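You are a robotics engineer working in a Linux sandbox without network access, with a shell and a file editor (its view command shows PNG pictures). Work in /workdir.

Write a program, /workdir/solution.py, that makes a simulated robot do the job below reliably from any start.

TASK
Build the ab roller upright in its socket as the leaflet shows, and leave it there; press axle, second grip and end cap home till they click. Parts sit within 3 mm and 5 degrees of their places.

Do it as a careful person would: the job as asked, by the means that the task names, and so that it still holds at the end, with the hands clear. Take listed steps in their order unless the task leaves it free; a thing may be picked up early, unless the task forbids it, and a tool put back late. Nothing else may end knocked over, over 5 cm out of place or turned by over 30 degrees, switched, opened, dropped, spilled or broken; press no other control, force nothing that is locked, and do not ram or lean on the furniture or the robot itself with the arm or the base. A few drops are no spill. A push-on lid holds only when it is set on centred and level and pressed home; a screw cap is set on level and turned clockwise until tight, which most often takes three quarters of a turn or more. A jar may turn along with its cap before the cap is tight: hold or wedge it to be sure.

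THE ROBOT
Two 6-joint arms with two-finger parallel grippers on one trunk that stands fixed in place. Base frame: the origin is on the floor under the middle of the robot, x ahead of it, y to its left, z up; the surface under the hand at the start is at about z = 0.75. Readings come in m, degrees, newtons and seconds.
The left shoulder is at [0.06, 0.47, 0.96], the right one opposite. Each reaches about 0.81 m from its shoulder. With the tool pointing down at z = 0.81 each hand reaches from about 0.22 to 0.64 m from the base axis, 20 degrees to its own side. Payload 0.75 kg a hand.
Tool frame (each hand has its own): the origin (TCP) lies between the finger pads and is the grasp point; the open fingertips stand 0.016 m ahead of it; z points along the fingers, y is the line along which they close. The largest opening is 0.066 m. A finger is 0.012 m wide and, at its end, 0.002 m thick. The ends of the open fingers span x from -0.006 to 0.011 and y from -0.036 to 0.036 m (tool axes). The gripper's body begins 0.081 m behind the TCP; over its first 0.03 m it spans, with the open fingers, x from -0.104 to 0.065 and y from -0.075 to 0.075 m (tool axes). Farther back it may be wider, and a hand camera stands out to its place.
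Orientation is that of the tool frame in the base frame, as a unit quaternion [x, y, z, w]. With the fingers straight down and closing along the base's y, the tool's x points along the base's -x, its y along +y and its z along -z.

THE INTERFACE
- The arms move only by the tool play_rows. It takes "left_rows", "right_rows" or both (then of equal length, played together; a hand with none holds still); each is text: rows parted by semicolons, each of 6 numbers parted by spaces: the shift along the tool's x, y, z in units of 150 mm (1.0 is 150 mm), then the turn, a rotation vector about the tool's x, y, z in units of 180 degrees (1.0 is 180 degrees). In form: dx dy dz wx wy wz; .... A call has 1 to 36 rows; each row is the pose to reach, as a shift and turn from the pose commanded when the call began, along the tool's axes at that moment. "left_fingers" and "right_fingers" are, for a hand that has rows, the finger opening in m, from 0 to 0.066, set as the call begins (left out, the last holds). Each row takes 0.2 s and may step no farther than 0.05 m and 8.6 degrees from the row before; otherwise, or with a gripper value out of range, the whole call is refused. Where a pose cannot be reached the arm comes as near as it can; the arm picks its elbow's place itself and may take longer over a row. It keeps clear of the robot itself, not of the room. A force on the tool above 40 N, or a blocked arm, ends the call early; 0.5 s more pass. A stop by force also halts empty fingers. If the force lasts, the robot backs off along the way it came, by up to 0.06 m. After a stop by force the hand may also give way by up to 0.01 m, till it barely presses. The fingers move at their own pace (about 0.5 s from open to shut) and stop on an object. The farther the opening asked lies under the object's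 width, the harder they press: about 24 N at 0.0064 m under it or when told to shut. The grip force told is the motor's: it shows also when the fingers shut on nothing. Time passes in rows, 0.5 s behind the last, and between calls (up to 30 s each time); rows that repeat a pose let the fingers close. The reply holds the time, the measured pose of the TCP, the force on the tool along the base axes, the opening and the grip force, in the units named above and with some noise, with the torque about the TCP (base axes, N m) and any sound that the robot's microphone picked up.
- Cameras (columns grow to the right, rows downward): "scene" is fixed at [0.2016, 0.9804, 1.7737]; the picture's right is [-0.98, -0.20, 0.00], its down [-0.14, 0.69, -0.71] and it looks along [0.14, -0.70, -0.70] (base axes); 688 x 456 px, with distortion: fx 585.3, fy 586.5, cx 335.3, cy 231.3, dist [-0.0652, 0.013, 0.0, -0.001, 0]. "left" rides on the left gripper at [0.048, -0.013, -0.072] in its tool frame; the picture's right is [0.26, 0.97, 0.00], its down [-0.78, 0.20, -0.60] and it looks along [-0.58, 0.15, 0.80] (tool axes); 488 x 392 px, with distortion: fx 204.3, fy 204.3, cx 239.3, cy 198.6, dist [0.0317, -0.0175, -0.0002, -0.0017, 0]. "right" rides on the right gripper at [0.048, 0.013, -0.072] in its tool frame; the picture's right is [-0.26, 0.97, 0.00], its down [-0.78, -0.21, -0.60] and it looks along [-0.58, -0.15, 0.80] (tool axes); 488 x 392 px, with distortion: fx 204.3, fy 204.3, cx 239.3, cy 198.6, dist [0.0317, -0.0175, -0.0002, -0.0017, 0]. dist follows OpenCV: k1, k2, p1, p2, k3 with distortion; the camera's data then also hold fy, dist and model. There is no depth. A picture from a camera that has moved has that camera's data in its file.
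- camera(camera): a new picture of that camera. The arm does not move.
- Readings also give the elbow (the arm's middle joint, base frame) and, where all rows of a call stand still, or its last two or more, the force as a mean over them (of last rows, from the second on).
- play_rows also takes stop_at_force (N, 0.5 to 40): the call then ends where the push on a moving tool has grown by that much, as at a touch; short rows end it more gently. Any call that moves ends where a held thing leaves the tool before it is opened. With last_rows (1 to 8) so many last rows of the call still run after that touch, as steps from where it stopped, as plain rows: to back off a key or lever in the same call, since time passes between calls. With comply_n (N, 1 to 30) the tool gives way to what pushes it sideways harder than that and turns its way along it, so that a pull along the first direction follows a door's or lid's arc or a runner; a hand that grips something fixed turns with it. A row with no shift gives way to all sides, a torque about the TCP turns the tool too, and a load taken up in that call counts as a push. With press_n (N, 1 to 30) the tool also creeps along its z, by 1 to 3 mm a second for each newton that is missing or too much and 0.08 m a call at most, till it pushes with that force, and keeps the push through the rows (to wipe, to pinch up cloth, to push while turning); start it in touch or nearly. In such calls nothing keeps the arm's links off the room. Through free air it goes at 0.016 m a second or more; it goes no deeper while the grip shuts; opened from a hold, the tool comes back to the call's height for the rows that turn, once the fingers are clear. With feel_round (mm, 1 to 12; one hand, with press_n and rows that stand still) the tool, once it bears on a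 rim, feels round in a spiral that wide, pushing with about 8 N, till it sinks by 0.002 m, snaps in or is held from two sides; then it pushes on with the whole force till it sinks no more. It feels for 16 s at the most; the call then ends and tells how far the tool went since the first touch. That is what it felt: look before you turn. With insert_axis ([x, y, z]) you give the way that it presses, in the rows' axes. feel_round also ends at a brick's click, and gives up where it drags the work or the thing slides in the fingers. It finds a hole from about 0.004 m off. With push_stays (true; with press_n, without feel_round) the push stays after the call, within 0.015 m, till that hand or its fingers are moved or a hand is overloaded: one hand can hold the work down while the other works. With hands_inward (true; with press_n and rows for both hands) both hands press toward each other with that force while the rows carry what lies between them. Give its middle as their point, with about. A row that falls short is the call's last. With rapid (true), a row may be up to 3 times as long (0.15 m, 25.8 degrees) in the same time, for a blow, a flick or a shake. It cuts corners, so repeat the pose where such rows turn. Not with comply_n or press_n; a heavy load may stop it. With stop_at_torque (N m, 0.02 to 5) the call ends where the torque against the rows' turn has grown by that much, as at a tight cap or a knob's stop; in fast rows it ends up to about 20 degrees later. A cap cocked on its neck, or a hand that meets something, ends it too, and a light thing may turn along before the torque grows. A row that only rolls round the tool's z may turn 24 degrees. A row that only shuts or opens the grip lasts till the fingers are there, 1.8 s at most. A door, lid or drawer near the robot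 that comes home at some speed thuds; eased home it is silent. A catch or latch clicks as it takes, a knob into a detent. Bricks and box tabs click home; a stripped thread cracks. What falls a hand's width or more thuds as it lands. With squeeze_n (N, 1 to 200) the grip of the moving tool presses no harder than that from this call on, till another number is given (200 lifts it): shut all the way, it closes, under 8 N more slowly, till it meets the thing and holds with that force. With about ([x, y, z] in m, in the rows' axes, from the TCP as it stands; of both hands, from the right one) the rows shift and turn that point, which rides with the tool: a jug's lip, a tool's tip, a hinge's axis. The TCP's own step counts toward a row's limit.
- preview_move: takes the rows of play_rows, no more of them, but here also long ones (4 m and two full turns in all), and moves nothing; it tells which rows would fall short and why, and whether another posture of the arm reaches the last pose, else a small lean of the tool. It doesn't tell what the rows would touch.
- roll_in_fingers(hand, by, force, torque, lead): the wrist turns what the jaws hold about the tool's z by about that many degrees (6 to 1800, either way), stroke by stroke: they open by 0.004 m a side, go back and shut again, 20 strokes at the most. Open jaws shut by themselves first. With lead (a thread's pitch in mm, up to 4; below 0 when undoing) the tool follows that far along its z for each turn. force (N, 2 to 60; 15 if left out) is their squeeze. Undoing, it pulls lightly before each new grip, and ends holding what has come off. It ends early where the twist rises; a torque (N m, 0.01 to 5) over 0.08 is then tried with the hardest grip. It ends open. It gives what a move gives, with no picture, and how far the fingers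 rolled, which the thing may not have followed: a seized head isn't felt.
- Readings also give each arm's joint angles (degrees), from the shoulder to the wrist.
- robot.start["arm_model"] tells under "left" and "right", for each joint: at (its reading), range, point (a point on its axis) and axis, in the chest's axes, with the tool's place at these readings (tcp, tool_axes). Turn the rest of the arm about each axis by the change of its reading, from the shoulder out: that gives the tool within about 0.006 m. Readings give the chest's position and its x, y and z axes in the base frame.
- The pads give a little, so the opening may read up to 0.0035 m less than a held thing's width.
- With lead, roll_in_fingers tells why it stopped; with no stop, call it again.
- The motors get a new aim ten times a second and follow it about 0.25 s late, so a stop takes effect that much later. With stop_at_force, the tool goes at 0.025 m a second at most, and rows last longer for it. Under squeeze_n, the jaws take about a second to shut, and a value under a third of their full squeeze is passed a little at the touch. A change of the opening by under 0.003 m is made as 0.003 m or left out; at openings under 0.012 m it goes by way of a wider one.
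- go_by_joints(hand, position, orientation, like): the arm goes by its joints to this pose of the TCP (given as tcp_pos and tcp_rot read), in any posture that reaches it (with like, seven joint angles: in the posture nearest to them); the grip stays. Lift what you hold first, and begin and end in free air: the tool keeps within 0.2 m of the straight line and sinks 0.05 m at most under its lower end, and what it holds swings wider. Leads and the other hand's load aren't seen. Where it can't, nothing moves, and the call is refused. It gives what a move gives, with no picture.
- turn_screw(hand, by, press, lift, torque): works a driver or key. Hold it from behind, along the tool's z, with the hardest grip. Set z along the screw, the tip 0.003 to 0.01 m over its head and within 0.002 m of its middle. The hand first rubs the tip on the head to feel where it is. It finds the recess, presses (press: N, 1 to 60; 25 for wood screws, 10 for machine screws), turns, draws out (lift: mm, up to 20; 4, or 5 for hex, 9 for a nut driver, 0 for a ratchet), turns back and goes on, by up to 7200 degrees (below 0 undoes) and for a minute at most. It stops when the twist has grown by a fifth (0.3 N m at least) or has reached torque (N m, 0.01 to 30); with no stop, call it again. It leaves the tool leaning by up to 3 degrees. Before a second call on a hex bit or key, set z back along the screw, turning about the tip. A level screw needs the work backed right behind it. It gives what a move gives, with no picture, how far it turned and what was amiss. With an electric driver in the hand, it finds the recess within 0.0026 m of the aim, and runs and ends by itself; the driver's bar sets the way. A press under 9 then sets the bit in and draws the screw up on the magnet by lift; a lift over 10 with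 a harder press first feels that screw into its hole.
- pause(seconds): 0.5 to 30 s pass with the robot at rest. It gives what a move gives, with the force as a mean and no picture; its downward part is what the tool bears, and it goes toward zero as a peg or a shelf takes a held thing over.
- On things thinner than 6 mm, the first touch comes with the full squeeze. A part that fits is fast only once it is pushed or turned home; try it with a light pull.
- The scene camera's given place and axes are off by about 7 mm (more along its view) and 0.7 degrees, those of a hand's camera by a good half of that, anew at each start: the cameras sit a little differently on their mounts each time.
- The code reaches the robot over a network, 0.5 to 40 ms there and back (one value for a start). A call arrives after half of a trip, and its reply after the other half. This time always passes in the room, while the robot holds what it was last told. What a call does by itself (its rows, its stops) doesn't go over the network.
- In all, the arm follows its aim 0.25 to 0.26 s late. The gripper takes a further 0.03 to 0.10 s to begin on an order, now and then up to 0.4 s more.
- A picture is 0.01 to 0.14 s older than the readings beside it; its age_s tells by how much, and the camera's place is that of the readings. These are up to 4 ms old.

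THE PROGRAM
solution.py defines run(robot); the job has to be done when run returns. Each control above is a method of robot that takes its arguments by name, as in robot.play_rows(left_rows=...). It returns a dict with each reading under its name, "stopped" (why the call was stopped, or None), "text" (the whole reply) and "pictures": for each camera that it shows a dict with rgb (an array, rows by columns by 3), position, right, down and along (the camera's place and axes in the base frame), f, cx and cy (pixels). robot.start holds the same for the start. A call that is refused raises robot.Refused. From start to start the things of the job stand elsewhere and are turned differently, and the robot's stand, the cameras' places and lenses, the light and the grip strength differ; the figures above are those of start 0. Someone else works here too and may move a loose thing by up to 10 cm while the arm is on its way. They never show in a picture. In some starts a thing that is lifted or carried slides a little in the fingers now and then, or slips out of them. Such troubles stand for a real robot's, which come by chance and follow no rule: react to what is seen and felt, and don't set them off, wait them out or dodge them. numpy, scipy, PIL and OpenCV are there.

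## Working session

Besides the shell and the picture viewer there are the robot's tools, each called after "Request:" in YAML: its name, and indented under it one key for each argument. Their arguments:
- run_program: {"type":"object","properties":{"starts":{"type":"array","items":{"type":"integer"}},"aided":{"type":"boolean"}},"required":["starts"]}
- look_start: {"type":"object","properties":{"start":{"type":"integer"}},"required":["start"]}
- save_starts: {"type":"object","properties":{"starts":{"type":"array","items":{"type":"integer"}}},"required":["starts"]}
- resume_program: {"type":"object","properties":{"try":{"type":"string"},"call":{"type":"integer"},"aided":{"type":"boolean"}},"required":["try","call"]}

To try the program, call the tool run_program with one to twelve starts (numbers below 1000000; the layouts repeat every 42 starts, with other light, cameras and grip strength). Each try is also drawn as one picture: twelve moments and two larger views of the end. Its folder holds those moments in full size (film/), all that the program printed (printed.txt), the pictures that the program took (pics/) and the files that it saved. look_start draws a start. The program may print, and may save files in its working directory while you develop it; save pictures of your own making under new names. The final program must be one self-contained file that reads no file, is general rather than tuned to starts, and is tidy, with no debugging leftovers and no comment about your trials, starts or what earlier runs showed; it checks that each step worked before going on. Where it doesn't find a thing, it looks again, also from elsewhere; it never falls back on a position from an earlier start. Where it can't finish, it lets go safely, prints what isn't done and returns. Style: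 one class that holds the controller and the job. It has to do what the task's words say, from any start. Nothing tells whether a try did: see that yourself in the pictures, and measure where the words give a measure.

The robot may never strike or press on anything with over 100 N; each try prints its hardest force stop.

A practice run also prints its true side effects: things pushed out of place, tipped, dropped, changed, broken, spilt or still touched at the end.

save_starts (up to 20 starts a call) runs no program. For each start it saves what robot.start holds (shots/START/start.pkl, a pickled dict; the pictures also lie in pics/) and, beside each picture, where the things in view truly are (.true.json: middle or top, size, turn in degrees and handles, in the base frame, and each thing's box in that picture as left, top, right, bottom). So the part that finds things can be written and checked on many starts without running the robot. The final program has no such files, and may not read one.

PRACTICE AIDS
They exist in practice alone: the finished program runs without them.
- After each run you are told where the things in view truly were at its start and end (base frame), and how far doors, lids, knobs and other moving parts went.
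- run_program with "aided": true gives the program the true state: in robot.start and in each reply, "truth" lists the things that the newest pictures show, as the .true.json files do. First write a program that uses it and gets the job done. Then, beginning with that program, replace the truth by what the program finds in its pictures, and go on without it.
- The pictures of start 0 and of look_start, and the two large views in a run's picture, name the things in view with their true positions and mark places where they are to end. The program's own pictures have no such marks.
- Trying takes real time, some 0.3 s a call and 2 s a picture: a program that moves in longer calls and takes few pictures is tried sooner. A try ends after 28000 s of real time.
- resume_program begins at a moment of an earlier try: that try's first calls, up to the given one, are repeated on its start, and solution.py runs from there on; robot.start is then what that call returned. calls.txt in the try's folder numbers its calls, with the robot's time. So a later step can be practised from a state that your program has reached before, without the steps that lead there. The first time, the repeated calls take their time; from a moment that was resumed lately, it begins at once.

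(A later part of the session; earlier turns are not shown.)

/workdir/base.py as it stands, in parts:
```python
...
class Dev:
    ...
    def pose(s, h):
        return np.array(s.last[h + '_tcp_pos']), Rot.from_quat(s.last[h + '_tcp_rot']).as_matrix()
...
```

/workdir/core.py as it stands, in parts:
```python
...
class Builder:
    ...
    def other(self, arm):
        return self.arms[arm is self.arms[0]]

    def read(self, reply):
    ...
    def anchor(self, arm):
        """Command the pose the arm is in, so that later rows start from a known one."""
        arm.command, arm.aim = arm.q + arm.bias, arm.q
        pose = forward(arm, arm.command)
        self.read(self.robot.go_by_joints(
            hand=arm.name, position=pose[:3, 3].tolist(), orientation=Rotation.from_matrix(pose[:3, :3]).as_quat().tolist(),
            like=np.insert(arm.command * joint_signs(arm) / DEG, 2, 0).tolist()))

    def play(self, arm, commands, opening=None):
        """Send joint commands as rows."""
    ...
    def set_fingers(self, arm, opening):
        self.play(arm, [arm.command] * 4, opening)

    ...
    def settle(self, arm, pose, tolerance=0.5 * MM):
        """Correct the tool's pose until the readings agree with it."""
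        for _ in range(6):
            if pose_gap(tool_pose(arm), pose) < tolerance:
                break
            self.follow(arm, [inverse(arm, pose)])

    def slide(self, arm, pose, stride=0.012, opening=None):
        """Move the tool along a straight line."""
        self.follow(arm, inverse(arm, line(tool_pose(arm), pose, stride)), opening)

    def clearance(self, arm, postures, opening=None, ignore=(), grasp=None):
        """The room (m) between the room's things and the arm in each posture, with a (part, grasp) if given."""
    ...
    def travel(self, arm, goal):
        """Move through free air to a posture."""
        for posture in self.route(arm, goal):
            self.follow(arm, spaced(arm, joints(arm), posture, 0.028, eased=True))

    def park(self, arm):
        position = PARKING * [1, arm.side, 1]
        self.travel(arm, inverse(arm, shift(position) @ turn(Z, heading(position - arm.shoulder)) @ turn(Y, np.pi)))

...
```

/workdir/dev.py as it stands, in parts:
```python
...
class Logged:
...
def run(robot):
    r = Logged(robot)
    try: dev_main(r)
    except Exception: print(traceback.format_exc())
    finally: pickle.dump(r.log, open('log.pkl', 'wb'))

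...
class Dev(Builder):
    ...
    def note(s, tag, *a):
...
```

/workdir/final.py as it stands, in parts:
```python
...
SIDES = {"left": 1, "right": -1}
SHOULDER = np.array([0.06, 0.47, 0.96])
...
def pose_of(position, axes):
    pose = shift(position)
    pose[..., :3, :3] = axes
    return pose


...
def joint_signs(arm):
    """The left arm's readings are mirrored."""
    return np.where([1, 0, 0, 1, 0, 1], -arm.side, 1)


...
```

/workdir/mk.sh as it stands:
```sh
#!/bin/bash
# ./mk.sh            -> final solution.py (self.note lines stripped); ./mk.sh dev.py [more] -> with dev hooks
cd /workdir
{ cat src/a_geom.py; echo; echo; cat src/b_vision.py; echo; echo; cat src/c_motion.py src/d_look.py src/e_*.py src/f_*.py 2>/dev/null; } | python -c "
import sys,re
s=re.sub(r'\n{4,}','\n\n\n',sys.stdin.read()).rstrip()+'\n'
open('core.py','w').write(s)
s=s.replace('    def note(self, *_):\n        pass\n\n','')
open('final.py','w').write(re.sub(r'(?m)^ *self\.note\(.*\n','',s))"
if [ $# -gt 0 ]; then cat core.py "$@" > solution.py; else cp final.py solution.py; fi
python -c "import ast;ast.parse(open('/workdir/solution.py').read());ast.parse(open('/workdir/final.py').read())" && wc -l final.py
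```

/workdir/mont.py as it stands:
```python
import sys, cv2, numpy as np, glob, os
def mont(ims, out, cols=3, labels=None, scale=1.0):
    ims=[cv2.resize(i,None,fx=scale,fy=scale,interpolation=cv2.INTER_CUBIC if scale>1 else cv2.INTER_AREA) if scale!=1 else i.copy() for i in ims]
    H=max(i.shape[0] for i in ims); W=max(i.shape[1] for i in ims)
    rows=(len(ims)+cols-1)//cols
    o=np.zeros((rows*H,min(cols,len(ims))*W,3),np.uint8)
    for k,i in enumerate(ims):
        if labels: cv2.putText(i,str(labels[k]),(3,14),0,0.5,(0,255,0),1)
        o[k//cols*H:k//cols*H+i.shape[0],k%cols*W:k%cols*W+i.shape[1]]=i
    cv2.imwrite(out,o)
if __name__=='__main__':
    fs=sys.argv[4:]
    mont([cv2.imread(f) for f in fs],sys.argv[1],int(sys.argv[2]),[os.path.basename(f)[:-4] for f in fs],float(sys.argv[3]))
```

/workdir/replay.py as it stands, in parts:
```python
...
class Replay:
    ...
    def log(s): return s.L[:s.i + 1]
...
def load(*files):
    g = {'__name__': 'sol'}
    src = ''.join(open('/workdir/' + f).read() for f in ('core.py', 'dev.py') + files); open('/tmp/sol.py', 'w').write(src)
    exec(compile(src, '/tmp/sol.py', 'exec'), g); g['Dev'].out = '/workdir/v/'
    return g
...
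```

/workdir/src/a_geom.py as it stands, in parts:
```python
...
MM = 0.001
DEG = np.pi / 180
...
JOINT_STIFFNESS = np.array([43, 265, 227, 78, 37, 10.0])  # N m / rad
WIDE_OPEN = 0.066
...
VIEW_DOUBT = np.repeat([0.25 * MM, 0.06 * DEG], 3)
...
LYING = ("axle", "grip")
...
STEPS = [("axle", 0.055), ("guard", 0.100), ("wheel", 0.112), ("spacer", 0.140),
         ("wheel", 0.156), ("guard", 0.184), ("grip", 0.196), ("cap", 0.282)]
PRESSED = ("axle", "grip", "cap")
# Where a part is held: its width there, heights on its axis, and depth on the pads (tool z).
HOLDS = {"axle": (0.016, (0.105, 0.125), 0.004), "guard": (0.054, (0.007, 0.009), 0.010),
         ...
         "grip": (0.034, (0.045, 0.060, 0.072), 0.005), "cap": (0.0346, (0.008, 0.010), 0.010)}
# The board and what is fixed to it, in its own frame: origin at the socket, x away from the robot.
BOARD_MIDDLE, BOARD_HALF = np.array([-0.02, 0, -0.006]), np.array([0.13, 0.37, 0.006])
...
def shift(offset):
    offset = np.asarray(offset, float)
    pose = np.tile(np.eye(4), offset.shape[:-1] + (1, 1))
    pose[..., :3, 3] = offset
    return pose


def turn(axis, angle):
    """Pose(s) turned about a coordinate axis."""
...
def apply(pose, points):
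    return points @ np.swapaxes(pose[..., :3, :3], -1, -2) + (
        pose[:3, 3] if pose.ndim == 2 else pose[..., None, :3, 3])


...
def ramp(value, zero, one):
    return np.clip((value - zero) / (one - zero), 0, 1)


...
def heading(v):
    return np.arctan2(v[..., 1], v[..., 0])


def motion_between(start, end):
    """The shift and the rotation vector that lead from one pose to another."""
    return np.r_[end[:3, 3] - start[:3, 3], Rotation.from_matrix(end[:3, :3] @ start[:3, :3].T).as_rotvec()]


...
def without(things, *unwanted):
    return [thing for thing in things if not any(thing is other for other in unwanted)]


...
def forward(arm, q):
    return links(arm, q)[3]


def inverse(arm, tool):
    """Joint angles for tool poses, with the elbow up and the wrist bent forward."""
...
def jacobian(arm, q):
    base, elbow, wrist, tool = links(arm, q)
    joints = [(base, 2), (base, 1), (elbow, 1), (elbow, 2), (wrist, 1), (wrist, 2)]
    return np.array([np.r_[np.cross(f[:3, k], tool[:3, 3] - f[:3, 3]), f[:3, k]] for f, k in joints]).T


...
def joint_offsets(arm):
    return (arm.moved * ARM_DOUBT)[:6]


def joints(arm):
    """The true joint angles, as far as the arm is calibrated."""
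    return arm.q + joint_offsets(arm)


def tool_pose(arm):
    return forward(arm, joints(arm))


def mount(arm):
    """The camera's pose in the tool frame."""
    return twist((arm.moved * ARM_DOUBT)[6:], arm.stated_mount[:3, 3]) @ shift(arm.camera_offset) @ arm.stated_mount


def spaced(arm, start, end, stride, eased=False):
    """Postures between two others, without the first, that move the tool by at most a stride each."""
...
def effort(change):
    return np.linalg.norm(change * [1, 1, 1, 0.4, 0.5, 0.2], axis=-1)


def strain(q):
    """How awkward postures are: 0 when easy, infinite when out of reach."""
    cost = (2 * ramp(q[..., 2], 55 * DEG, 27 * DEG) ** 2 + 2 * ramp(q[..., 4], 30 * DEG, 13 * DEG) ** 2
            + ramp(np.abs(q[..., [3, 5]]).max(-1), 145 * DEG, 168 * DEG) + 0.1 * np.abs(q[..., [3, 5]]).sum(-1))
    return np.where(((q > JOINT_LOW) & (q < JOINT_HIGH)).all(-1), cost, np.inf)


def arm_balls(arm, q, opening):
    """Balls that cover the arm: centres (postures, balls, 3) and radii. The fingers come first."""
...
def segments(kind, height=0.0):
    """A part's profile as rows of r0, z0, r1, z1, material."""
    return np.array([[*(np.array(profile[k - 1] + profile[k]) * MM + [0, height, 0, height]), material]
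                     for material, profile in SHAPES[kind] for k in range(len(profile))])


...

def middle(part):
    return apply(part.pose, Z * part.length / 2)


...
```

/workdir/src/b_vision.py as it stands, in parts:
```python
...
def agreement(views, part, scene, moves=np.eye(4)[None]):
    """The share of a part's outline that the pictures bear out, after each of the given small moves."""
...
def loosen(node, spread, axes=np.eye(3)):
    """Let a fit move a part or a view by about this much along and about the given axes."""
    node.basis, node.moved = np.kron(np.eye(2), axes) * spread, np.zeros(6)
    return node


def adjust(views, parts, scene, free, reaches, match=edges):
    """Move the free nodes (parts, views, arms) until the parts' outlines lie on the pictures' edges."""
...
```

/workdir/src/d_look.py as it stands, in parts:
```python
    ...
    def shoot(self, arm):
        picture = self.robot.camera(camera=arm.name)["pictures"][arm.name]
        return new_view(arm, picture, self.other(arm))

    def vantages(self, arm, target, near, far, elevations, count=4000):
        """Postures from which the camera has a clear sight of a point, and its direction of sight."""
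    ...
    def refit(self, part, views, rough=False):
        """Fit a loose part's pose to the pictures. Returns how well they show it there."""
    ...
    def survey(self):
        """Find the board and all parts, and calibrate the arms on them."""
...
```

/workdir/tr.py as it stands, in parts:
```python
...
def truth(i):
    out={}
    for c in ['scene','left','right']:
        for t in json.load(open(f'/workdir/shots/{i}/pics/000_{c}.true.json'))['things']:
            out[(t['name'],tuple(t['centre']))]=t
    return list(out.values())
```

Request:
run_program:
  starts: [0]

```text
start 0: the program ran to its end; ended at 222 s after 69 calls; force stops 0; side effects: none; picture: runs/010_start0/film.png
truly, at the start (base frame, m): hand guard middle [0.529, 0.064, 0.768], turned -100.0 degrees; roller wheel middle [0.525, 0.312, 0.776], turned 61.0 degrees; wheel spacer middle [0.405, -0.015, 0.77], turned 20.0 degrees; roller wheel middle [0.433, -0.368, 0.776], turned -169.0 degrees; hand guard middle [0.398, -0.135, 0.768], turned -122.0 degrees; roller axle middle [0.353, -0.006, 0.78], turned 170.0 degrees; bare roller grip middle [0.576, -0.092, 0.775], turned 69.0 degrees; grip end cap middle [0.329, -0.196, 0.769], turned 61.0 degrees; capped roller grip middle [0.461, -0.031, 0.812], turned -100.0 degrees; ab roller board middle [0.441, -0.027, 0.773], turned -100.0 degrees
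truly, at the end (base frame, m): hand guard middle [0.529, 0.064, 0.768], turned -100.0 degrees; roller wheel middle [0.525, 0.312, 0.776], turned 61.0 degrees; wheel spacer middle [0.405, -0.015, 0.77], turned 20.0 degrees; roller wheel middle [0.433, -0.368, 0.776], turned -169.0 degrees; hand guard middle [0.398, -0.135, 0.768], turned -122.0 degrees; roller axle middle [0.353, -0.006, 0.78], turned 170.0 degrees; bare roller grip middle [0.576, -0.092, 0.775], turned 69.0 degrees; grip end cap middle [0.329, -0.196, 0.769], turned 61.0 degrees
socket [464.9 -31.2 778.9] ax [-0. -0. 90.] 0.96 None
stack [465.  -31.1 812.2] ax [ 0.1 -0.1 89.8] 0.99 None
wheel [529.  311.3 776.1] ax [ 0.1  0.1 89.8] 0.95 16
wheel [ 436.5 -368.9  775.9] ax [ 0.2 -0.  89.8] 0.88 -33
spacer [408.9 -14.9 770.3] ax [-0.6  0.2 89.3] 0.92 None
cap [ 332.7 -197.   769.2] ax [-0.1 -0.3 89.7] 0.98 None
guard [ 401.5 -135.9  768.1] ax [ 0.1 -0.3 89.7] 0.93 None
guard [532.6  63.7 768. ] ax [-0.4 -0.6 89.3] 0.92 None
grip [579.8 -92.8 775.2] ax [ 63.7 -21.7 -14.2] 0.98 None
axle [356.6  -6.7 780.2] ax [-10.1 -79.9   0. ] 0.65 None
left [-0.96  0.53 -0.8   2.51 -0.44  1.11] [-0.04  0.08 -0.2   0.79  0.38  0.02] [-5.9   0.    9.35]
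right [ 0.42  0.18 -0.17 -1.43 -0.98 -0.37] [ 0.06 -0.44  0.92 -0.35 -0.99  0.1 ] [-0.98  4.19  2.19]
cpu 52.811957784
```

```bash
cd /workdir && cat > src/e_job.py <<'EOF'
    # ------------------------------------------------------------ picking

    def rate(self, arm, tools, opening, ignore, wanted=0.012):
        """The cost of each of several ways, given as tool poses (ways, stations); infinite where it can't be taken."""
        postures = inverse(arm, tools)
        cost = strain(postures).max(1) + 0.5 * np.abs(np.diff(postures, axis=1)).sum(1).max(-1) ** 2
        good = np.flatnonzero(cost < 8)
        cost[cost >= 8] = np.inf
        if len(good):
            room = self.clearance(arm, postures[good].reshape(-1, 6), opening, ignore).reshape(len(good), -1).min(1)
            cost[good] += np.where(room > 0.001, 4 * ramp(room, wanted, 0) ** 2, np.inf)
        return cost

    def pick_pose(self, arm, part, hold):
        """The best tool pose for taking a part with a given hold, and its cost."""
        angles = np.arange(0, 360, 10) * DEG
        if part.kind in LYING:
            angles = heading(-part.pose[2, :3]) + np.arange(-40, 41, 10) * DEG
        elif part.kind == "wheel":
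            angles = part.spokes - heading(part.pose[:3, 0]) + np.arange(45, 360, 90) * DEG
        tools = part.pose @ turn(Z, angles) @ hold
        cost = self.rate(arm, shift(np.outer([0, 0.025, HOVER], Z)) @ tools[:, None], gape(part), [part])
        cost += 3 * tools[:, 2, 1] ** 2
        return tools[cost.argmin()], cost.min()

    def place_angle(self, arm, part, hold, base, heights):
        """The best turn about a base's axis for lowering a part through the given heights, and its cost."""
        angles = np.arange(0, 360, 6) * DEG
        tools = base @ turn(Z, angles)[:, None] @ shift(np.outer(np.linspace(*heights, 4), Z)) @ hold
        tools = np.concatenate([tools, tools[:, -1:] @ shift(-Z * RETREAT)], 1)
        cost = self.rate(arm, tools, gape(part), [part, self.stack])
        return angles[cost.argmin()], cost.min()

    def plan(self, part, base, heights):
        """The hand and tool pose that best take a part to a place, or None."""
        best, least = None, np.inf
        for arm, (hold, cost) in product(self.arms, holds(part.kind)):
            tool, picking = self.pick_pose(arm, part, hold)
            if cost + picking < least:
                cost += picking + self.place_angle(arm, part, hold, base, heights)[1]
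                if cost < least:
                    best, least = Record(arm=arm, hold=hold, tool=tool), cost
        self.note("plan", part, least, best and best.arm, best and (best.hold[:3, 3] * 1000, np.arccos(-best.hold[2, 2]) / DEG, inverse(best.arm, best.tool) / DEG))
        return best

    def pick(self, part, plan):
        """Take a part and lift it."""
        arm = plan.arm
        hold = np.linalg.inv(part.pose) @ plan.tool
        self.travel(arm, inverse(arm, shift(Z * HOVER) @ plan.tool))
        for height in (HOVER, 0.03):
            self.slide(arm, shift(Z * height) @ part.pose @ hold)
            self.settle(arm, shift(Z * height) @ part.pose @ hold, 2 * MM)
            view = self.shoot(arm)
            score = self.refit(part, [view])
            self.note("show", [view], [part])
            self.note("hover", part, score)
        self.set_fingers(arm, gape(part))
        for height in (0.012, 0):
            self.slide(arm, shift(Z * height) @ part.pose @ hold, 0.006)
            self.note("down", motion_between(shift(Z * height) @ part.pose @ hold, tool_pose(arm)) * np.repeat([1000, 57.3], 3))
            self.settle(arm, shift(Z * height) @ part.pose @ hold)
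            self.note("down", motion_between(shift(Z * height) @ part.pose @ hold, tool_pose(arm)) * np.repeat([1000, 57.3], 3))
        self.set_fingers(arm, 0)
        self.note("shut", arm.opening, motion_between(part.pose @ hold, tool_pose(arm)) * np.repeat([1000, 57.3], 3))
        arm.load, arm.grasp = part, np.linalg.inv(hold)
        self.slide(arm, shift(Z * HOVER) @ part.pose @ hold)
        self.note("lifted", arm.opening)

    # ------------------------------------------------------------ placing

    def watch(self, carrier, target, postures):
        """Bring the other hand to where it sees the target from the side and is out of the carrier's way."""
        arm = self.other(carrier)
        options, sights = self.vantages(arm, target, 0.15, 0.26, (12, 40), 8000)
        centres, radii = arm_balls(carrier, postures, WIDE_OPEN)
        centres, radii = centres.reshape(-1, 3), np.tile(radii, len(postures))
        across = forward(carrier, postures[0])[:3, 1]
        eyes = (forward(arm, options) @ mount(arm))[:, :3, 3]
        cost = (0.5 * strain(options) - 2 * np.abs(sights @ across) + 12 * np.linalg.norm(eyes - target, axis=1)
                + 0.1 * effort(options - arm.q))
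        bulky = radii > 0.02
        for k in np.argsort(cost):
            (own,), sizes = arm_balls(arm, options[k], WIDE_OPEN)
            if ((cdist(own, centres) - radii - sizes[:, None]).min() > 0.035
                    and (cdist(np.linspace(eyes[k], target, 12), centres[bulky]) - radii[bulky]).min() > 0.015):
                return self.travel(arm, options[k])
        raise RuntimeError("there is no place to watch from")

    def measure(self, arm):
        """Find the held part in the fingers, and return the stack's pose as this arm reckons it."""
        part, stack = arm.load, self.stack
        views = [loosen(self.shoot(hand), 4 * VIEW_DOUBT) for hand in (arm, self.other(arm))]
        nominal, part.carrier = views[0].pose, views[0]
        loosen(part, np.r_[3 * MM, 0.7 * MM, 3 * MM, 1.5 * DEG, 5 * DEG, 1.5 * DEG], tool_pose(arm)[:3, :3])
        loosen(stack, np.r_[MM, MM, 0.05 * MM, DEG, DEG, 0])
        adjust(views, [part, stack, self.parts[0]], self.parts, [part, stack] + views, (8, 5, 3, 2, 2))
        self.note("show", views, [part, stack])
        self.note("measure", part, stack, [[float(agreement([v], p, self.parts)[0].round(2)) for v in views] for p in (part, stack)], views[0].moved)
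        correction = nominal @ np.linalg.inv(views[0].pose)
        arm.grasp, part.carrier = np.linalg.inv(tool_pose(arm)) @ correction @ part.pose, None
        return correction @ stack.pose

    def press(self, arm, pose, axis):
        """Push the held part down its axis, ever harder, until it clicks."""
        clicks, bias = self.clicks, arm.bias
        for force in range(4, 36, 4):
            here = tool_pose(arm)
            goal = inverse(arm, shift(axis * (axis @ (here - pose)[:3, 3])) @ pose)
            arm_push = jacobian(arm, goal)[:3].T @ (-force * axis) / JOINT_STIFFNESS
            self.play(arm, [goal - joint_offsets(arm) + bias + arm_push] * 3)
            self.note("press", force, motion_between(pose, tool_pose(arm)) * np.repeat([1000, 57.3], 3), arm.force, (joints(arm) - goal) / DEG, self.clicks)
            if self.clicks > clicks:
                break
        self.play(arm, spaced(arm, arm.command, arm.q + bias, 0.02))

    def place(self, arm, seat):
        """Set the held part on the stack."""
        part, top = arm.load, self.stack.length
        angle, _ = self.place_angle(arm, part, np.linalg.inv(arm.grasp), self.stack.pose, (top + 0.035, seat))
        base = self.stack.pose

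        def at(height):
            return base @ shift(Z * height) @ turn(Z, angle) @ np.linalg.inv(arm.grasp)

        self.travel(arm, inverse(arm, at(top + 0.035)))
        self.settle(arm, at(top + 0.03), 2 * MM)
        self.note("over", arm.q / DEG, arm.bias / DEG)
        self.watch(arm, apply(base, Z * (top + 0.005)), inverse(arm, np.array([at(h) for h in np.linspace(top + 0.03, seat, 4)])))
        for _ in range(2):
            self.settle(arm, at(top + 0.014))
            base = self.measure(arm)
        heights = np.arange(seat, top, 0.002)
        room = self.clearance(arm, inverse(arm, np.array([at(h) for h in heights])), gape(part))
        lowest = max([seat + (0.005 if part.kind in PRESSED else 0.001), *(heights[room < 0.001] + 0.002)])
        for height in (top + 0.003, *np.arange(top - 0.006, lowest, -0.03), lowest):
            self.slide(arm, at(height), 0.005)
            self.note("lower", height, motion_between(at(height), tool_pose(arm)) * np.repeat([1000, 57.3], 3), arm.force)
            self.settle(arm, at(height), 0.6 * MM if height > top else 2 * MM)
            self.note("lower", height, motion_between(at(height), tool_pose(arm)) * np.repeat([1000, 57.3], 3), arm.force)
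        if part.kind in PRESSED:
            self.press(arm, at(seat), base[:3, 2])
        self.set_fingers(arm, gape(part))
        arm.load = None
        self.parts = without(self.parts, part)
        add_to(self.stack, part, seat)
        self.slide(arm, tool_pose(arm) @ shift(-Z * RETREAT))
        self.set_fingers(arm, WIDE_OPEN)
        views = [self.shoot(hand) for hand in self.arms]
        self.note("placed", self.refit(self.stack, views), self.stack)
        self.note("show", views, [self.stack])
        self.park(self.other(arm))
        self.park(arm)

EOF
python - <<'EOF'
s=open('/workdir/src/a_geom.py').read()
old=s[s.index("# Where a part is held"):s.index("# The board and what is fixed")]
s=s.replace(old,'''# How a part may be held: its width (mm), heights on its axis (mm), the spot on the pads (tool x and z, mm),
# and tilts of the tool against the part's axis (degrees). Earlier heights and tilts are preferred.
HOLDS = {"axle": (16, (110, 125), (0, 4), (70, 60, 80, 50, 90, 100)),
         "guard": (54, (9,), (3, 11), (35, 30, 25, 20)),
         "wheel": (34, (22,), (3, 10), (35, 30, 25, 20)),
         "spacer": (31, (11,), (3, 11), (30, 35, 25, 20)),
         "grip": (34, (55, 45, 68), (0, 5), (70, 60, 80, 50, 90, 100)),
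         "cap": (34.6, (9,), (3, 11), (30, 35, 40, 25, 20))}
HOVER, RETREAT = 0.06, 0.06
''')
s=s.replace('''def middle(part):''','''def add_to(stack, part, height):
    stack.profile = np.vstack([stack.profile, segments(part.kind, height)])
    stack.drums = stack.drums + [(part.radius, height, height + part.length)]
    stack.radius, stack.length = stack.profile[:, :2].max(0)


def holds(kind):
    """Tool poses in a part's frame, up to a turn about its axis, each with a cost."""
    _, heights, (x, z), tilts = HOLDS[kind]
    return [(shift(Z * height * MM) @ turn(Y, np.pi - tilt * DEG) @ turn(Z, roll) @ shift([-x * MM, 0, -z * MM]),
             0.2 * i + (0.1 if kind in LYING else 0.4) * k)
            for i, height in enumerate(heights) for k, tilt in enumerate(tilts)
            for roll in ((0, np.pi) if kind in LYING else (0,))]


def gape(part):
    """How wide the fingers open around a part."""
    return min(WIDE_OPEN, (HOLDS[part.kind][0] + 14) * MM)


def middle(part):''')
open('/workdir/src/a_geom.py','w').write(s)
s=open('/workdir/dev.py').read()
s=s.replace('''    r = Logged(robot)
''','''    import sys
    r = Logged(robot); keep = sys.stdout; sys.stdout = open('dev.txt', 'w')
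''').replace("finally: pickle.dump(r.log, open('log.pkl', 'wb'))","finally: pickle.dump(r.log, open('log.pkl', 'wb')); sys.stdout.close(); sys.stdout = keep")
open('/workdir/dev.py','w').write(s)
EOF
cat > t2.py <<'EOF'
def dev_main(r):
    b = r.b = Dev(r)
    for arm in b.arms: b.anchor(arm)
    for arm in b.arms: b.park(arm)
    b.survey()
    for kind, seat in STEPS[:2]:
        part = [p for p in b.parts if p.kind == kind][0]
        plan = b.plan(part, b.stack.pose, (b.stack.length + 0.035, seat))
        b.pick(part, plan)
        b.place(plan.arm, seat)
EOF
./mk.sh dev.py t2.py && time python replay.py runs/010_start0 t2.py 2>&1 | tail -5
```

```text
1177 final.py
axle [356.6  -6.7 780.2] ax [-10.1 -79.9   0. ] 0.65 None
left [-0.96  0.53 -0.8   2.51 -0.44  1.11] [-0.04  0.08 -0.2   0.79  0.38  0.02] [-5.9   0.    9.35]
right [ 0.42  0.18 -0.17 -1.43 -0.98 -0.37] [ 0.06 -0.44  0.92 -0.35 -0.99  0.1 ] [-0.98  4.19  2.19]
#69 plan axle [356.6  -6.7 780.2] ax [-10.1 -79.9   0. ] 1.682 right (array([ -3.76,   0.  , 111.37]), np.float64(70.0), array([ 53.37,  38.95,  88.93,  15.41,  35.07, 142.15]))
end
real	0m48.795s
user	0m51.823s
sys	0m2.028s
```

Request:
run_program:
  starts: [0]
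  aided: true

```text
start 0: the program ran to its end; ended at 404 s after 174 calls; force stops 0; side effects: roll guard1 is still touched; picture: runs/011_start0/film.png
truly, at the start (base frame, m): hand guard middle [0.529, 0.064, 0.768], turned -100.0 degrees; roller wheel middle [0.525, 0.312, 0.776], turned 61.0 degrees; wheel spacer middle [0.405, -0.015, 0.77], turned 20.0 degrees; roller wheel middle [0.433, -0.368, 0.776], turned -169.0 degrees; hand guard middle [0.398, -0.135, 0.768], turned -122.0 degrees; roller axle middle [0.353, -0.006, 0.78], turned 170.0 degrees; bare roller grip middle [0.576, -0.092, 0.775], turned 69.0 degrees; grip end cap middle [0.329, -0.196, 0.769], turned 61.0 degrees; capped roller grip middle [0.461, -0.031, 0.812], turned -100.0 degrees; ab roller board middle [0.441, -0.027, 0.773], turned -100.0 degrees
truly, at the end (base frame, m): hand guard middle [0.529, 0.064, 0.768], turned -100.0 degrees; roller wheel middle [0.525, 0.312, 0.776], turned 61.0 degrees; wheel spacer middle [0.405, -0.015, 0.77], turned 20.0 degrees; roller wheel middle [0.433, -0.368, 0.776], turned -169.0 degrees; hand guard middle [0.463, -0.03, 1.039], turned 172.0 degrees; roller axle middle [0.461, -0.03, 0.911], turned 101.0 degrees; bare roller grip middle [0.576, -0.092, 0.775], turned 69.0 degrees; grip end cap middle [0.329, -0.196, 0.769], turned 61.0 degrees; capped roller grip middle [0.461, -0.03, 0.812], turned -100.0 degrees; ab roller board middle [0.441, -0.027, 0.773], turned -100.0 degrees; ab roller leaflet middle [0.74, -0.127, 0.883], turned -99.0 degrees
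```

```bash
cd /workdir && tail -n +13 $(ls -d runs/* | tail -1)/dev.txt
```

```text
#69 plan axle [356.6  -6.7 780.1] ax [-10.1 -79.9  -0.1] 1.695 right (array([ -3.76,   0.  , 111.37]), np.float64(70.0), array([ 53.36,  38.94,  88.99,  15.49,  34.98, 142.09]))
  [o001] #74 hover axle [356.2  -8.8 779.1] ax [-10.1 -79.9  -0.1] 0.6298
  [o002] #77 hover axle [356.3  -8.9 779.5] ax [-10.1 -79.9  -0.1] 0.6835
#79 down [ 0.56  0.36 -0.8   0.12  0.03  0.02]
#85 down [ 0.56  0.6   1.15  0.03 -0.24 -0.12]
#86 down [ 0.67  1.69  4.64  0.42 -0.35  0.05]
#92 down [-0.11 -0.34 -0.61 -0.02  0.06  0.19]
#93 shut 0.0148 [-0.9  -1.55 -0.62 -0.07  0.17  0.1 ]
#94 lifted 0.0148
#98 over [ 28.13  45.2   55.79  72.61  82.68 -98.6 ] [-0.09 -1.04 -0.61  0.69 -0.09 -0.15]
  [o003] #108 measure axle [466.7 -31.2 972.2] ax [-0.3 -0.  89.7] stack [465.4 -31.1 812.1] ax [ 0.1 -0.1 89.8] [[0.8, 0.74], [0.0, 0.95]] [-0.02  0.3   0.08  0.1  -0.18 -0.01]
  [o004] #116 measure axle [466.4 -31.2 970.3] ax [-0.2 -0.2 89.7] stack [465.8 -31.1 812.1] ax [ 0.2 -0.1 89.8] [[0.82, 0.75], [0.0, 0.95]] [-0.12  0.25  0.1   0.09 -0.16  0.02]
#117 lower 0.103 [ 0.3   0.19 -3.19 -0.33  0.54 -0.23] [-5.6 -2.9  0.1]
#123 lower 0.103 [-0.68  0.1   0.32  0.09 -0.17 -0.06] [5.7 3.6 0.1]
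#124 lower 0.094 [-1.4  -0.66  5.2   0.21 -0.46  0.04] [2.  1.1 1.3]
#126 lower 0.094 [-0.05  0.04 -0.63 -0.07  0.19  0.02] [-10.6  -5.7  -0.6]
#127 lower 0.064 [ 1.25  0.51  0.17 -0.01 -0.28  0.02] [1.7 0.2 1.1]
#127 lower 0.064 [ 1.25  0.51  0.17 -0.01 -0.28  0.02] [1.7 0.2 1.1]
#128 lower 0.06 [ 0.96 -0.2  -0.18  0.29  0.38 -0.19] [2.4 0.3 4.2]
#128 lower 0.06 [ 0.96 -0.2  -0.18  0.29  0.38 -0.19] [2.4 0.3 4.2]
#129 press 4 [ 0.98 -0.21  4.62  0.31  0.33 -0.2 ] [6.55 3.16 5.97] [-0.11  0.2  -0.06  0.44  0.07 -0.02] 0
#130 press 8 [ 0.98 -0.11  4.62  0.29  0.3  -0.23] [3.88 1.73 9.18] [-0.1   0.16 -0.04  0.42  0.02  0.01] 0
#131 press 12 [ 0.66  0.55  3.43  0.15  0.1  -0.63] [ 1.94  1.23 13.2 ] [ 0.02 -0.13  0.6   0.45 -0.65 -0.29] 0
#132 press 16 [ 0.56  1.34  3.24  0.15 -0.07 -0.67] [ 3.67  1.4  18.27] [ 0.1  -0.23  0.57  0.41 -0.79 -0.25] 0
#133 press 20 [ 0.54  1.42  0.64 -0.03  0.12 -0.8 ] [ 1.62  0.94 20.09] [ 0.12 -0.07  0.68  0.4  -0.95 -0.23] 0
#134 press 24 [  0.71   1.91 -10.34  -1.    -0.01  -0.95] [ 1.83  0.66 20.11] [ 0.28  0.49  0.66 -0.33 -1.6  -0.23] 0
#135 press 28 [ -0.08   0.86 -30.48  -1.51   0.08  -0.81] [ 2.48  1.04 20.33] [ 0.26  1.23  0.81 -0.59 -1.79 -0.78] 0
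#136 press 32 [  0.46   0.29 -51.68  -2.21  -0.5   -1.24] [ 2.18  1.23 22.62] [ 0.31  0.88  1.16 -1.15 -2.65 -0.7 ] 0
#142 placed 0.753 stack [465.7 -30.5 882.8] ax [ 0.6 -0.8 89. ]
  [o005] #146 plan guard [ 401.5 -136.   768.1] ax [ 0.1 -0.3 89.7] 3.415 right (array([-3.85,  0.  , 19.73]), np.float64(35.00000000000002), array([  30.11,   38.14,   97.47,   48.85,   49.13, -114.49]))
  [o006] #150 hover guard [ 401.7 -136.4  768.3] ax [ 0.1 -0.5 89.5] 0.9364
  [o007] #153 hover guard [ 401.8 -136.4  768.2] ax [ 0.1 -0.6 89.4] 0.9169
#155 down [-1.38 -0.68 -1.63 -0.12  0.32  0.22]
#161 down [ 1.25  0.16  0.91 -0.02 -0.27 -0.1 ]
#162 down [ 1.31  0.62  1.49  0.11 -0.26 -0.29]
#168 down [-0.1  -0.4  -1.21 -0.09  0.09 -0.34]
#169 shut 0.0524 [-1.82  0.18 -0.36  0.15  0.4   0.14]
#170 lifted 0.0524
#174 over [47.03 24.38 64.09  0.11 57.3   4.8 ] [-0.02 -0.97 -0.48  0.08 -0.1  -0.23]
Traceback (most recent call last):
  File "solution.py", line 1220, in run
    try: dev_main(r)
         ~~~~~~~~^^^
  File "solution.py", line 1265, in dev_main
    b.place(plan.arm, seat)
    ~~~~~~~^^^^^^^^^^^^^^^^
  File "solution.py", line 1173, in place
    self.watch(arm, apply(base, Z * (top + 0.005)), inverse(arm, np.array([at(h) for h in np.linspace(top + 0.03, seat, 4)])))
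    ~~~~~~~~~~^^^^^^^^^^^^^^^^^^^^^^^^^^^^^^^^^^^^^^^^^^^^^^^^^^^^^^^^^^^^^^^^^^^^^^^^^^^^^^^^^^^^^^^^^^^^^^^^^^^^^^^^^^^^^^^^
  File "solution.py", line 1132, in watch
    raise RuntimeError("there is no place to watch from")
RuntimeError: there is no place to watch from
```

```bash
cd /workdir && cat > lg.py <<'EOF'
import sys,pickle
L=pickle.load(open(sys.argv[1]+'/log.pkl','rb'))
base=set(L[0][2])|{'taken','truth'}
for i,e in enumerate(L):
    r=e[2]
    ex=[l for l in r.get('text','').split('\n') if not l.startswith(('t:','left','right','chest','taken')) and l.strip()]
    if (ex or r.get('stopped')) and i and e[0]!='camera': print(i,e[0],r.get('t'),r.get('stopped'),ex)
if len(sys.argv)>2:
    last=None
    for i,e in enumerate(L):
        t=[(t['centre'],t['yaw'],t['tilt']) for t in e[2].get('truth',[]) if sys.argv[2] in t['name']]
        if t!=last and t: print(i,e[0],t); last=t
EOF
python lg.py runs/011_start0 axle; python mont.py v/m.png 1 1 runs/011_start0/o004.jpg runs/011_start0/o005.jpg
```

```text
131 play_rows 334.6 None ['heard: snap']
0 start [([0.353, -0.006, 0.78], 170.0, 90)]
93 play_rows [([0.352, -0.007, 0.78], 170.0, 90)]
94 play_rows [([0.351, -0.008, 0.838], 173.0, 89)]
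95 play_rows [([0.342, -0.01, 0.977], 90.0, 63)]
96 play_rows [([0.345, -0.012, 0.99], 95.0, 53)]
97 play_rows [([0.461, -0.031, 0.988], 104.0, 0)]
98 play_rows [([0.463, -0.032, 0.982], 103.0, 0)]
101 play_rows [([0.464, -0.031, 0.966], 103.0, 0)]
102 play_rows [([0.461, -0.031, 0.962], 103.0, 0)]
103 play_rows [([0.459, -0.032, 0.963], 104.0, 1)]
104 play_rows [([0.461, -0.031, 0.967], 104.0, 0)]
105 play_rows [([0.463, -0.031, 0.965], 103.0, 0)]
106 play_rows [([0.463, -0.031, 0.968], 103.0, 0)]
109 play_rows [([0.461, -0.032, 0.969], 104.0, 0)]
110 play_rows [([0.462, -0.031, 0.969], 103.0, 0)]
111 play_rows [([0.463, -0.031, 0.966], 103.0, 0)]
112 play_rows [([0.462, -0.031, 0.967], 104.0, 0)]
114 play_rows [([0.462, -0.031, 0.967], 103.0, 0)]
117 play_rows [([0.462, -0.031, 0.952], 103.0, 1)]
119 play_rows [([0.463, -0.03, 0.953], 103.0, 0)]
120 play_rows [([0.462, -0.03, 0.953], 103.0, 0)]
121 play_rows [([0.462, -0.031, 0.953], 103.0, 0)]
122 play_rows [([0.463, -0.031, 0.957], 103.0, 0)]
123 play_rows [([0.462, -0.031, 0.955], 103.0, 0)]
124 play_rows [([0.461, -0.031, 0.951], 103.0, 0)]
125 play_rows [([0.46, -0.032, 0.944], 103.0, 1)]
126 play_rows [([0.462, -0.031, 0.946], 103.0, 0)]
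127 play_rows [([0.463, -0.03, 0.916], 103.0, 1)]
128 play_rows [([0.463, -0.031, 0.912], 103.0, 1)]
131 play_rows [([0.463, -0.03, 0.911], 102.0, 1)]
133 play_rows [([0.463, -0.029, 0.911], 102.0, 1)]
134 play_rows [([0.463, -0.029, 0.911], 101.0, 1)]
135 play_rows [([0.462, -0.03, 0.911], 100.0, 0)]
136 play_rows [([0.463, -0.03, 0.911], 99.0, 0)]
137 play_rows [([0.463, -0.03, 0.911], 99.0, 1)]
138 play_rows [([0.462, -0.03, 0.911], 99.0, 0)]
139 play_rows [([0.462, -0.028, 0.911], 101.0, 1)]
140 play_rows [([0.462, -0.029, 0.911], 101.0, 0)]
169 play_rows [([0.461, -0.03, 0.911], 101.0, 0)]
```

View /workdir/v/m.png

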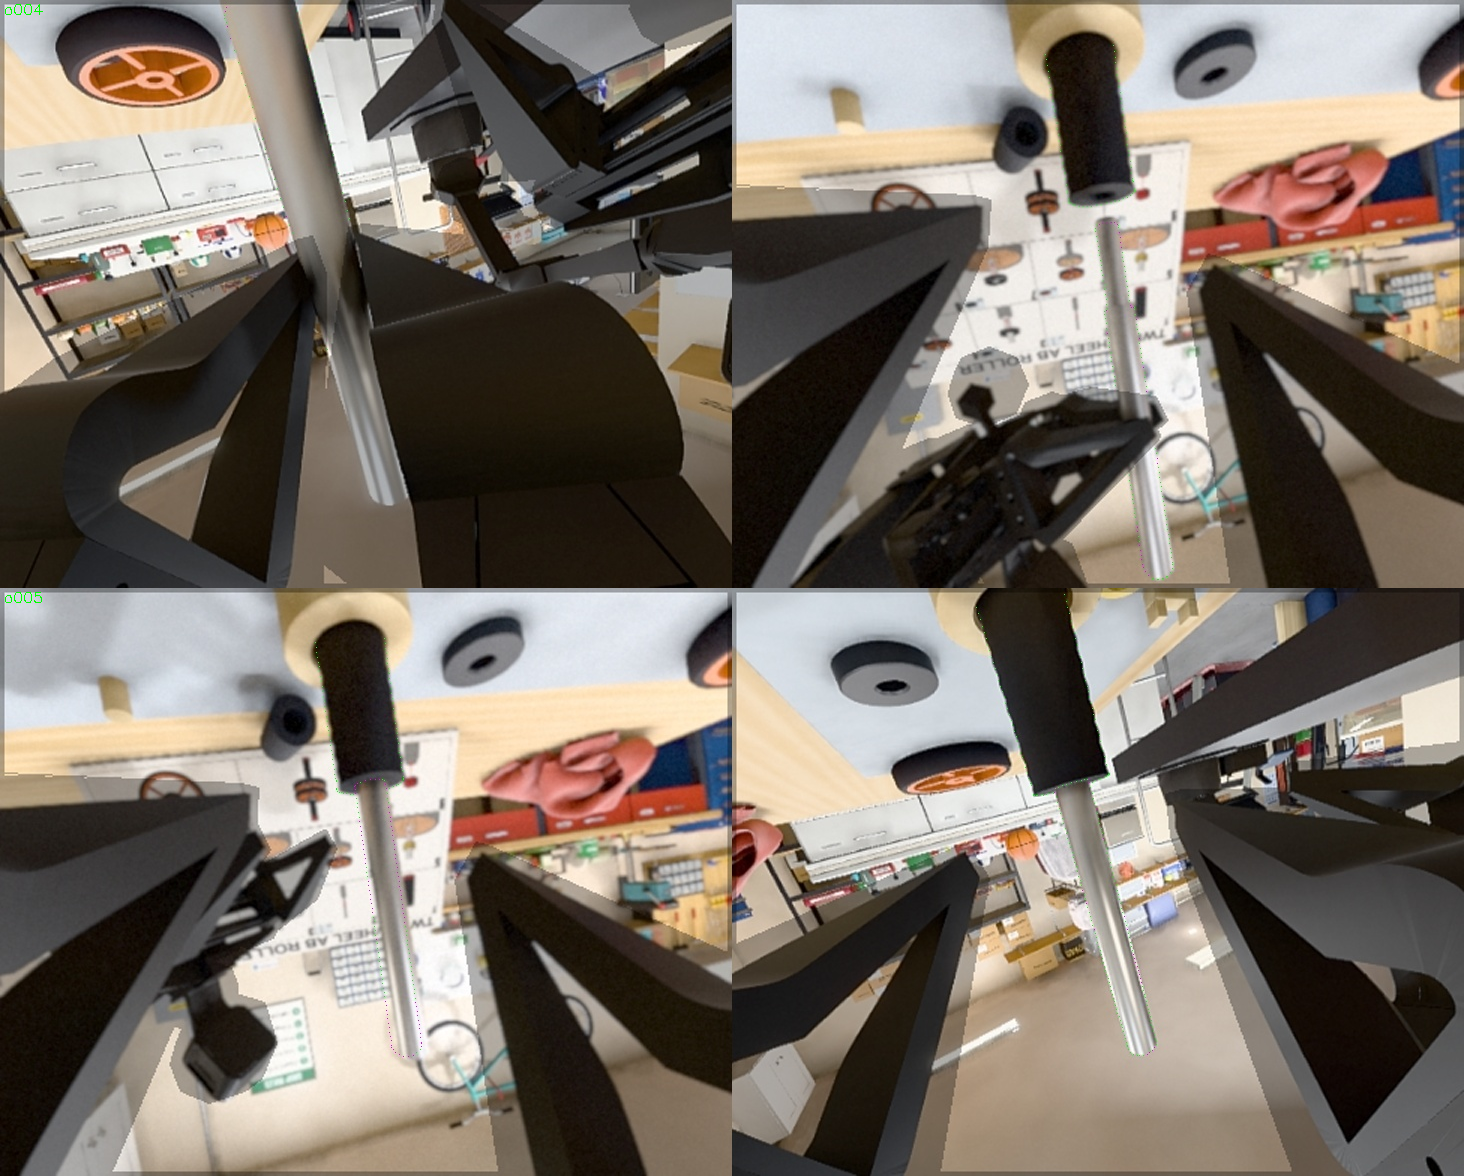

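```bash
cd /workdir
cat > jl.py <<'EOF'
import sys,pickle,numpy as np
from replay import load
g=load(); globals().update({k:v for k,v in g.items() if not k.startswith('__')})
def track(run):
    L=pickle.load(open(run+'/log.pkl','rb')); A={n:Record(name=n,side=s,shoulder=SHOULDER*[1,s,1]) for n,s in SIDES.items()}; C={}; out=[]
    for i,(name,kw,r,_) in enumerate(L):
        if 'refused' in r: continue
        if name=='go_by_joints': C[kw['hand']]=pose_of(kw['position'],Rotation.from_quat(kw['orientation']).as_matrix())
        if name=='play_rows':
            for h,a in A.items():
                if h+'_rows' in kw:
                    rows=np.array([[float(x) for x in s.split()] for s in kw[h+'_rows'].split(';')])
                    P=C[h]@pose_of(rows[:,:3]*.15,Rotation.from_rotvec(rows[:,3:]*np.pi).as_matrix()); C[h]=P[-1]
                    q=np.delete(r[h+'_joint angles'],2)*joint_signs(a)*DEG
                    q=q+np.linalg.pinv(jacobian(a,q)[:3])@(r[h+'_tcp_pos']-forward(a,q)[:3,3])
                    out.append(Record(i=i,arm=a,cmd=inverse(a,P[-1]),cmds=inverse(a,P),q=q,r=r,t=r['t'],tau=-jacobian(a,q).T@np.r_[r.get(h+'_mean force',r[h+'_ft_force']),r[h+'_torque']]))
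    return out
if __name__=='__main__':
    T=track(sys.argv[1]); a,b=map(int,sys.argv[2:4]); P={}
    for e in T:
        p=P.get(e.arm.name); P[e.arm.name]=e
        if a<=e.i<=b and p: print(e.i,e.arm.name[0],len(e.cmds),'dc',(e.cmd-p.cmd)/DEG,'dq',(e.q-p.q)/DEG,'lag',(e.cmd-e.q)/DEG,'tau',e.tau[:3])
EOF
python jl.py runs/011_start0 79 92; python jl.py runs/011_start0 101 123
```

```text
79 r 4 dc [ 0.05  2.04  0.83  0.85 -2.55 -0.87] dq [-0.02  2.05  0.13  0.79 -2.17 -0.9 ] lag [ 0.13 -0.3  -0.06 -0.07  0.05  0.32] tau [0.5  1.58 1.22]
80 r 2 dc [ 0.07 -1.3   0.1  -0.3   0.56  0.27] dq [ 0.   -0.03  0.1  -0.3   0.71  0.4 ] lag [ 0.2  -1.57 -0.06 -0.07 -0.09  0.2 ] tau [ 0.65 -0.55  0.82]
81 r 2 dc [ 0.07 -0.14  0.    0.3  -0.61 -0.24] dq [ 0.25  0.03  0.08 -0.11 -0.73  0.2 ] lag [ 0.02 -1.74 -0.14  0.34  0.02 -0.24] tau [ 0.53 -0.22  1.99]
82 r 2 dc [-0.2  -0.17 -0.6   0.16  0.56 -0.33] dq [ 0.01  0.   -0.06  0.2   0.53 -0.2 ] lag [-0.19 -1.91 -0.68  0.3   0.06 -0.37] tau [-0.55 -1.68 -0.73]
83 r 2 dc [-0.19 -0.17 -0.02 -0.3  -0.56 -0.13] dq [-0.38 -0.   -0.13  0.21 -0.12 -0.8 ] lag [ 0.01 -2.08 -0.56 -0.2  -0.38  0.31] tau [ 0.33 -2.55 -1.37]
84 r 2 dc [ 0.2  -0.17  0.6  -0.24 -0.29  0.67] dq [ 0.01 -0.1  -0.04 -0.49 -0.22  0.8 ] lag [ 0.19 -2.15  0.08  0.05 -0.45  0.18] tau [ 0.82 -1.06  1.28]
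85 r 2 dc [ 0.18 -0.07  0.15  0.3  -0.07 -0.24] dq [ 0.26 -0.16  0.08 -0.11 -0.14  0.3 ] lag [ 0.12 -2.06  0.15  0.46 -0.38 -0.36] tau [ 0.37 -0.67  1.76]
86 r 4 dc [-0.2   2.7   0.2   0.94 -1.47 -1.13] dq [-0.01  1.01  0.17  0.9  -1.45 -1.1 ] lag [-0.07 -0.37  0.18  0.5  -0.41 -0.39] tau [0.09 1.45 1.41]
87 r 2 dc [-0.06  0.48  0.03  0.04  0.56 -0.03] dq [-0.02  0.39  0.18  0.4   0.09 -0.2 ] lag [-0.11 -0.28  0.03  0.15  0.07 -0.21] tau [-0.04  1.07  0.66]
88 r 2 dc [-0.04  0.09 -0.6  -0.36 -0.56  0.24] dq [ 0.02  0.3  -0.17 -0.28  0.03 -0.1 ] lag [-0.16 -0.48 -0.39  0.07 -0.52  0.13] tau [-0.26 -0.12 -2.18]
89 r 2 dc [-0.06 -1.3   0.6  -0.08 -0.07  0.27] dq [-0.04 -0.01  0.17  0.19 -0.42  0.  ] lag [-0.18 -1.77  0.03 -0.21 -0.17  0.4 ] tau [-0.03 -0.55  1.7 ]
90 r 2 dc [-0.02 -0.19 -0.6  -0.27  0.56  0.27] dq [-0.12  0.07 -0.19 -0.21  0.69  0.3 ] lag [-0.08 -2.03 -0.37 -0.28 -0.3   0.37] tau [ 0.01 -2.2  -1.49]
91 r 2 dc [ 0.2  -0.26  0.6  -0.07 -0.56 -0.24] dq [ 0.02 -0.23  0.04 -0.5  -0.56  0.3 ] lag [ 0.1  -2.05  0.19  0.15 -0.3  -0.17] tau [ 0.8  -1.06  2.02]
92 r 2 dc [ 0.08 -0.02  0.    0.43  0.56 -0.33] dq [ 0.03  0.03  0.03  0.61  0.25 -0.7 ] lag [ 0.16 -2.11  0.16 -0.03  0.01  0.21] tau [ 0.08 -0.75  1.6 ]
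101 r 2 dc [ 0.2   0.94  1.45  0.35 -0.75 -2.24] dq [-0.03  1.1   1.09  0.4  -0.81 -2.  ] lag [ 0.09 -0.55 -0.07  0.8   0.03 -0.38] tau [-1.03  0.73 -0.23]
102 r 2 dc [ 0.08 -1.3   0.24 -0.3   0.56 -0.1 ] dq [ 0.11 -0.01  0.76 -0.03  0.07 -0.4 ] lag [ 0.06 -1.84 -0.59  0.52  0.51 -0.08] tau [ 2.25 -0.96  1.24]
103 r 2 dc [-0.2  -0.15 -0.6  -0.02  0.33  0.3 ] dq [ 0.01  0.01 -0.05  0.03  0.53  0.  ] lag [-0.15 -2.01 -1.13  0.48  0.32  0.22] tau [-0.65 -2.31 -0.87]
104 r 2 dc [-0.03 -0.16 -0.47 -0.05 -0.56  0.3 ] dq [-0.01 -0.01 -0.77 -0.02  0.04  0.3 ] lag [-0.17 -2.17 -0.83  0.44 -0.28  0.21] tau [-0.25 -1.94 -1.36]
105 r 2 dc [-0.02 -0.16  0.6  -0.03 -0.24 -0.  ] dq [ 0.01 -0.08  0.33 -0.01 -0.68  0.  ] lag [-0.21 -2.25 -0.56  0.43  0.16  0.21] tau [ 2.85 -2.28  0.99]
106 r 2 dc [-0.03 -0.08 -0.6  -0.02  0.56 -0.  ] dq [-0.01 -0.29 -0.02  0.01 -0.03 -0.2 ] lag [-0.23 -2.04 -1.14  0.4   0.75  0.4 ] tau [ 1.63 -2.62  0.45]
109 r 2 dc [-0.02  1.56 -0.23  0.47  0.46  0.03] dq [-0.04 -0.02 -0.01  0.1   0.7   0.  ] lag [-0.2  -0.46 -1.36  0.77  0.52  0.43] tau [-1.41 -0.6  -1.36]
110 r 2 dc [ 0.2   0.49 -0.22  0.07 -0.56  0.03] dq [ 0.    0.15 -0.14  0.02 -0.21  0.1 ] lag [-0.01 -0.12 -1.45  0.82  0.17  0.36] tau [-2.6 -0.3 -1.9]
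111 r 2 dc [ 0.02  0.34 -0.09  0.05 -0.02 -0.24] dq [ 0.    0.39 -0.28 -0.01 -0.07  0.  ] lag [ 0.01 -0.17 -1.25  0.88  0.22  0.12] tau [-1.56  0.01 -1.45]
112 r 2 dc [ 0.02 -1.3   0.6   0.06  0.56 -0.07] dq [-0.03  0.02 -0.06  0.08  0.44  0.  ] lag [ 0.06 -1.49 -0.59  0.86  0.34  0.05] tau [ 1.26 -1.15  0.17]
113 r 2 dc [ 0.05 -0.07  0.26 -0.3  -0.56 -0.07] dq [ 0.   0.   0.   0.   0.  -0.1] lag [ 0.12 -1.55 -0.33  0.56 -0.22  0.08] tau [ 0.33 -1.36 -0.32]
114 r 2 dc [ 0.05 -0.07  0.26 -0.02 -0.39  0.24] dq [ 0.03 -0.   -0.01  0.01 -0.31  0.  ] lag [ 0.14 -1.62 -0.06  0.53 -0.3   0.32] tau [ 1.92 -1.26  0.41]
117 r 4 dc [-0.01  2.07  0.84  0.53 -0.42 -1.41] dq [ 0.    1.05  0.88  0.21 -0.56 -0.8 ] lag [ 0.13 -0.6  -0.1   0.85 -0.16 -0.29] tau [-1.31  0.18 -0.84]
118 r 2 dc [-0.01 -1.3  -0.6   0.03  0.56 -0.37] dq [ 0.01  0.01  0.01  0.09  0.21 -0.3 ] lag [ 0.11 -1.9  -0.72  0.78  0.19 -0.35] tau [-0.72 -2.28 -1.41]
119 r 2 dc [-0.02 -0.29 -0.06 -0.3  -0.56 -0.07] dq [-0.02  0.01 -0.2   0.1  -0.31 -0.3 ] lag [ 0.11 -2.2  -0.57  0.38 -0.06 -0.12] tau [ 1.6  -1.6   0.34]
120 r 2 dc [ 0.   -0.3   0.6  -0.17  0.56  0.24] dq [ 0.01 -0.03  0.09 -0.09  0.21  0.1 ] lag [ 0.1  -2.46 -0.06  0.31  0.29  0.02] tau [ 2.31 -2.3   0.37]
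121 r 2 dc [-0.01 -0.26  0.05 -0.08  0.03  0.13] dq [ 0.01 -0.01 -0.02 -0.09  0.08  0.2 ] lag [ 0.08 -2.72  0.02  0.32  0.24 -0.05] tau [ 1.4  -2.47  0.11]
122 r 2 dc [-0.16 -0.25  0.08  0.01 -0.56 -0.24] dq [ 0.01 -0.45  0.03 -0.22 -0.2   0.  ] lag [-0.09 -2.52  0.06  0.55 -0.12 -0.29] tau [ 2.33 -2.51  0.7 ]
123 r 2 dc [-0.03  1.3   0.05  0.29  0.56 -0.07] dq [ 0.02 -0.07  0.49  0.31 -0.06 -0.4 ] lag [-0.13 -1.16 -0.38  0.53  0.5   0.04] tau [ 1.16 -0.04  1.02]
```

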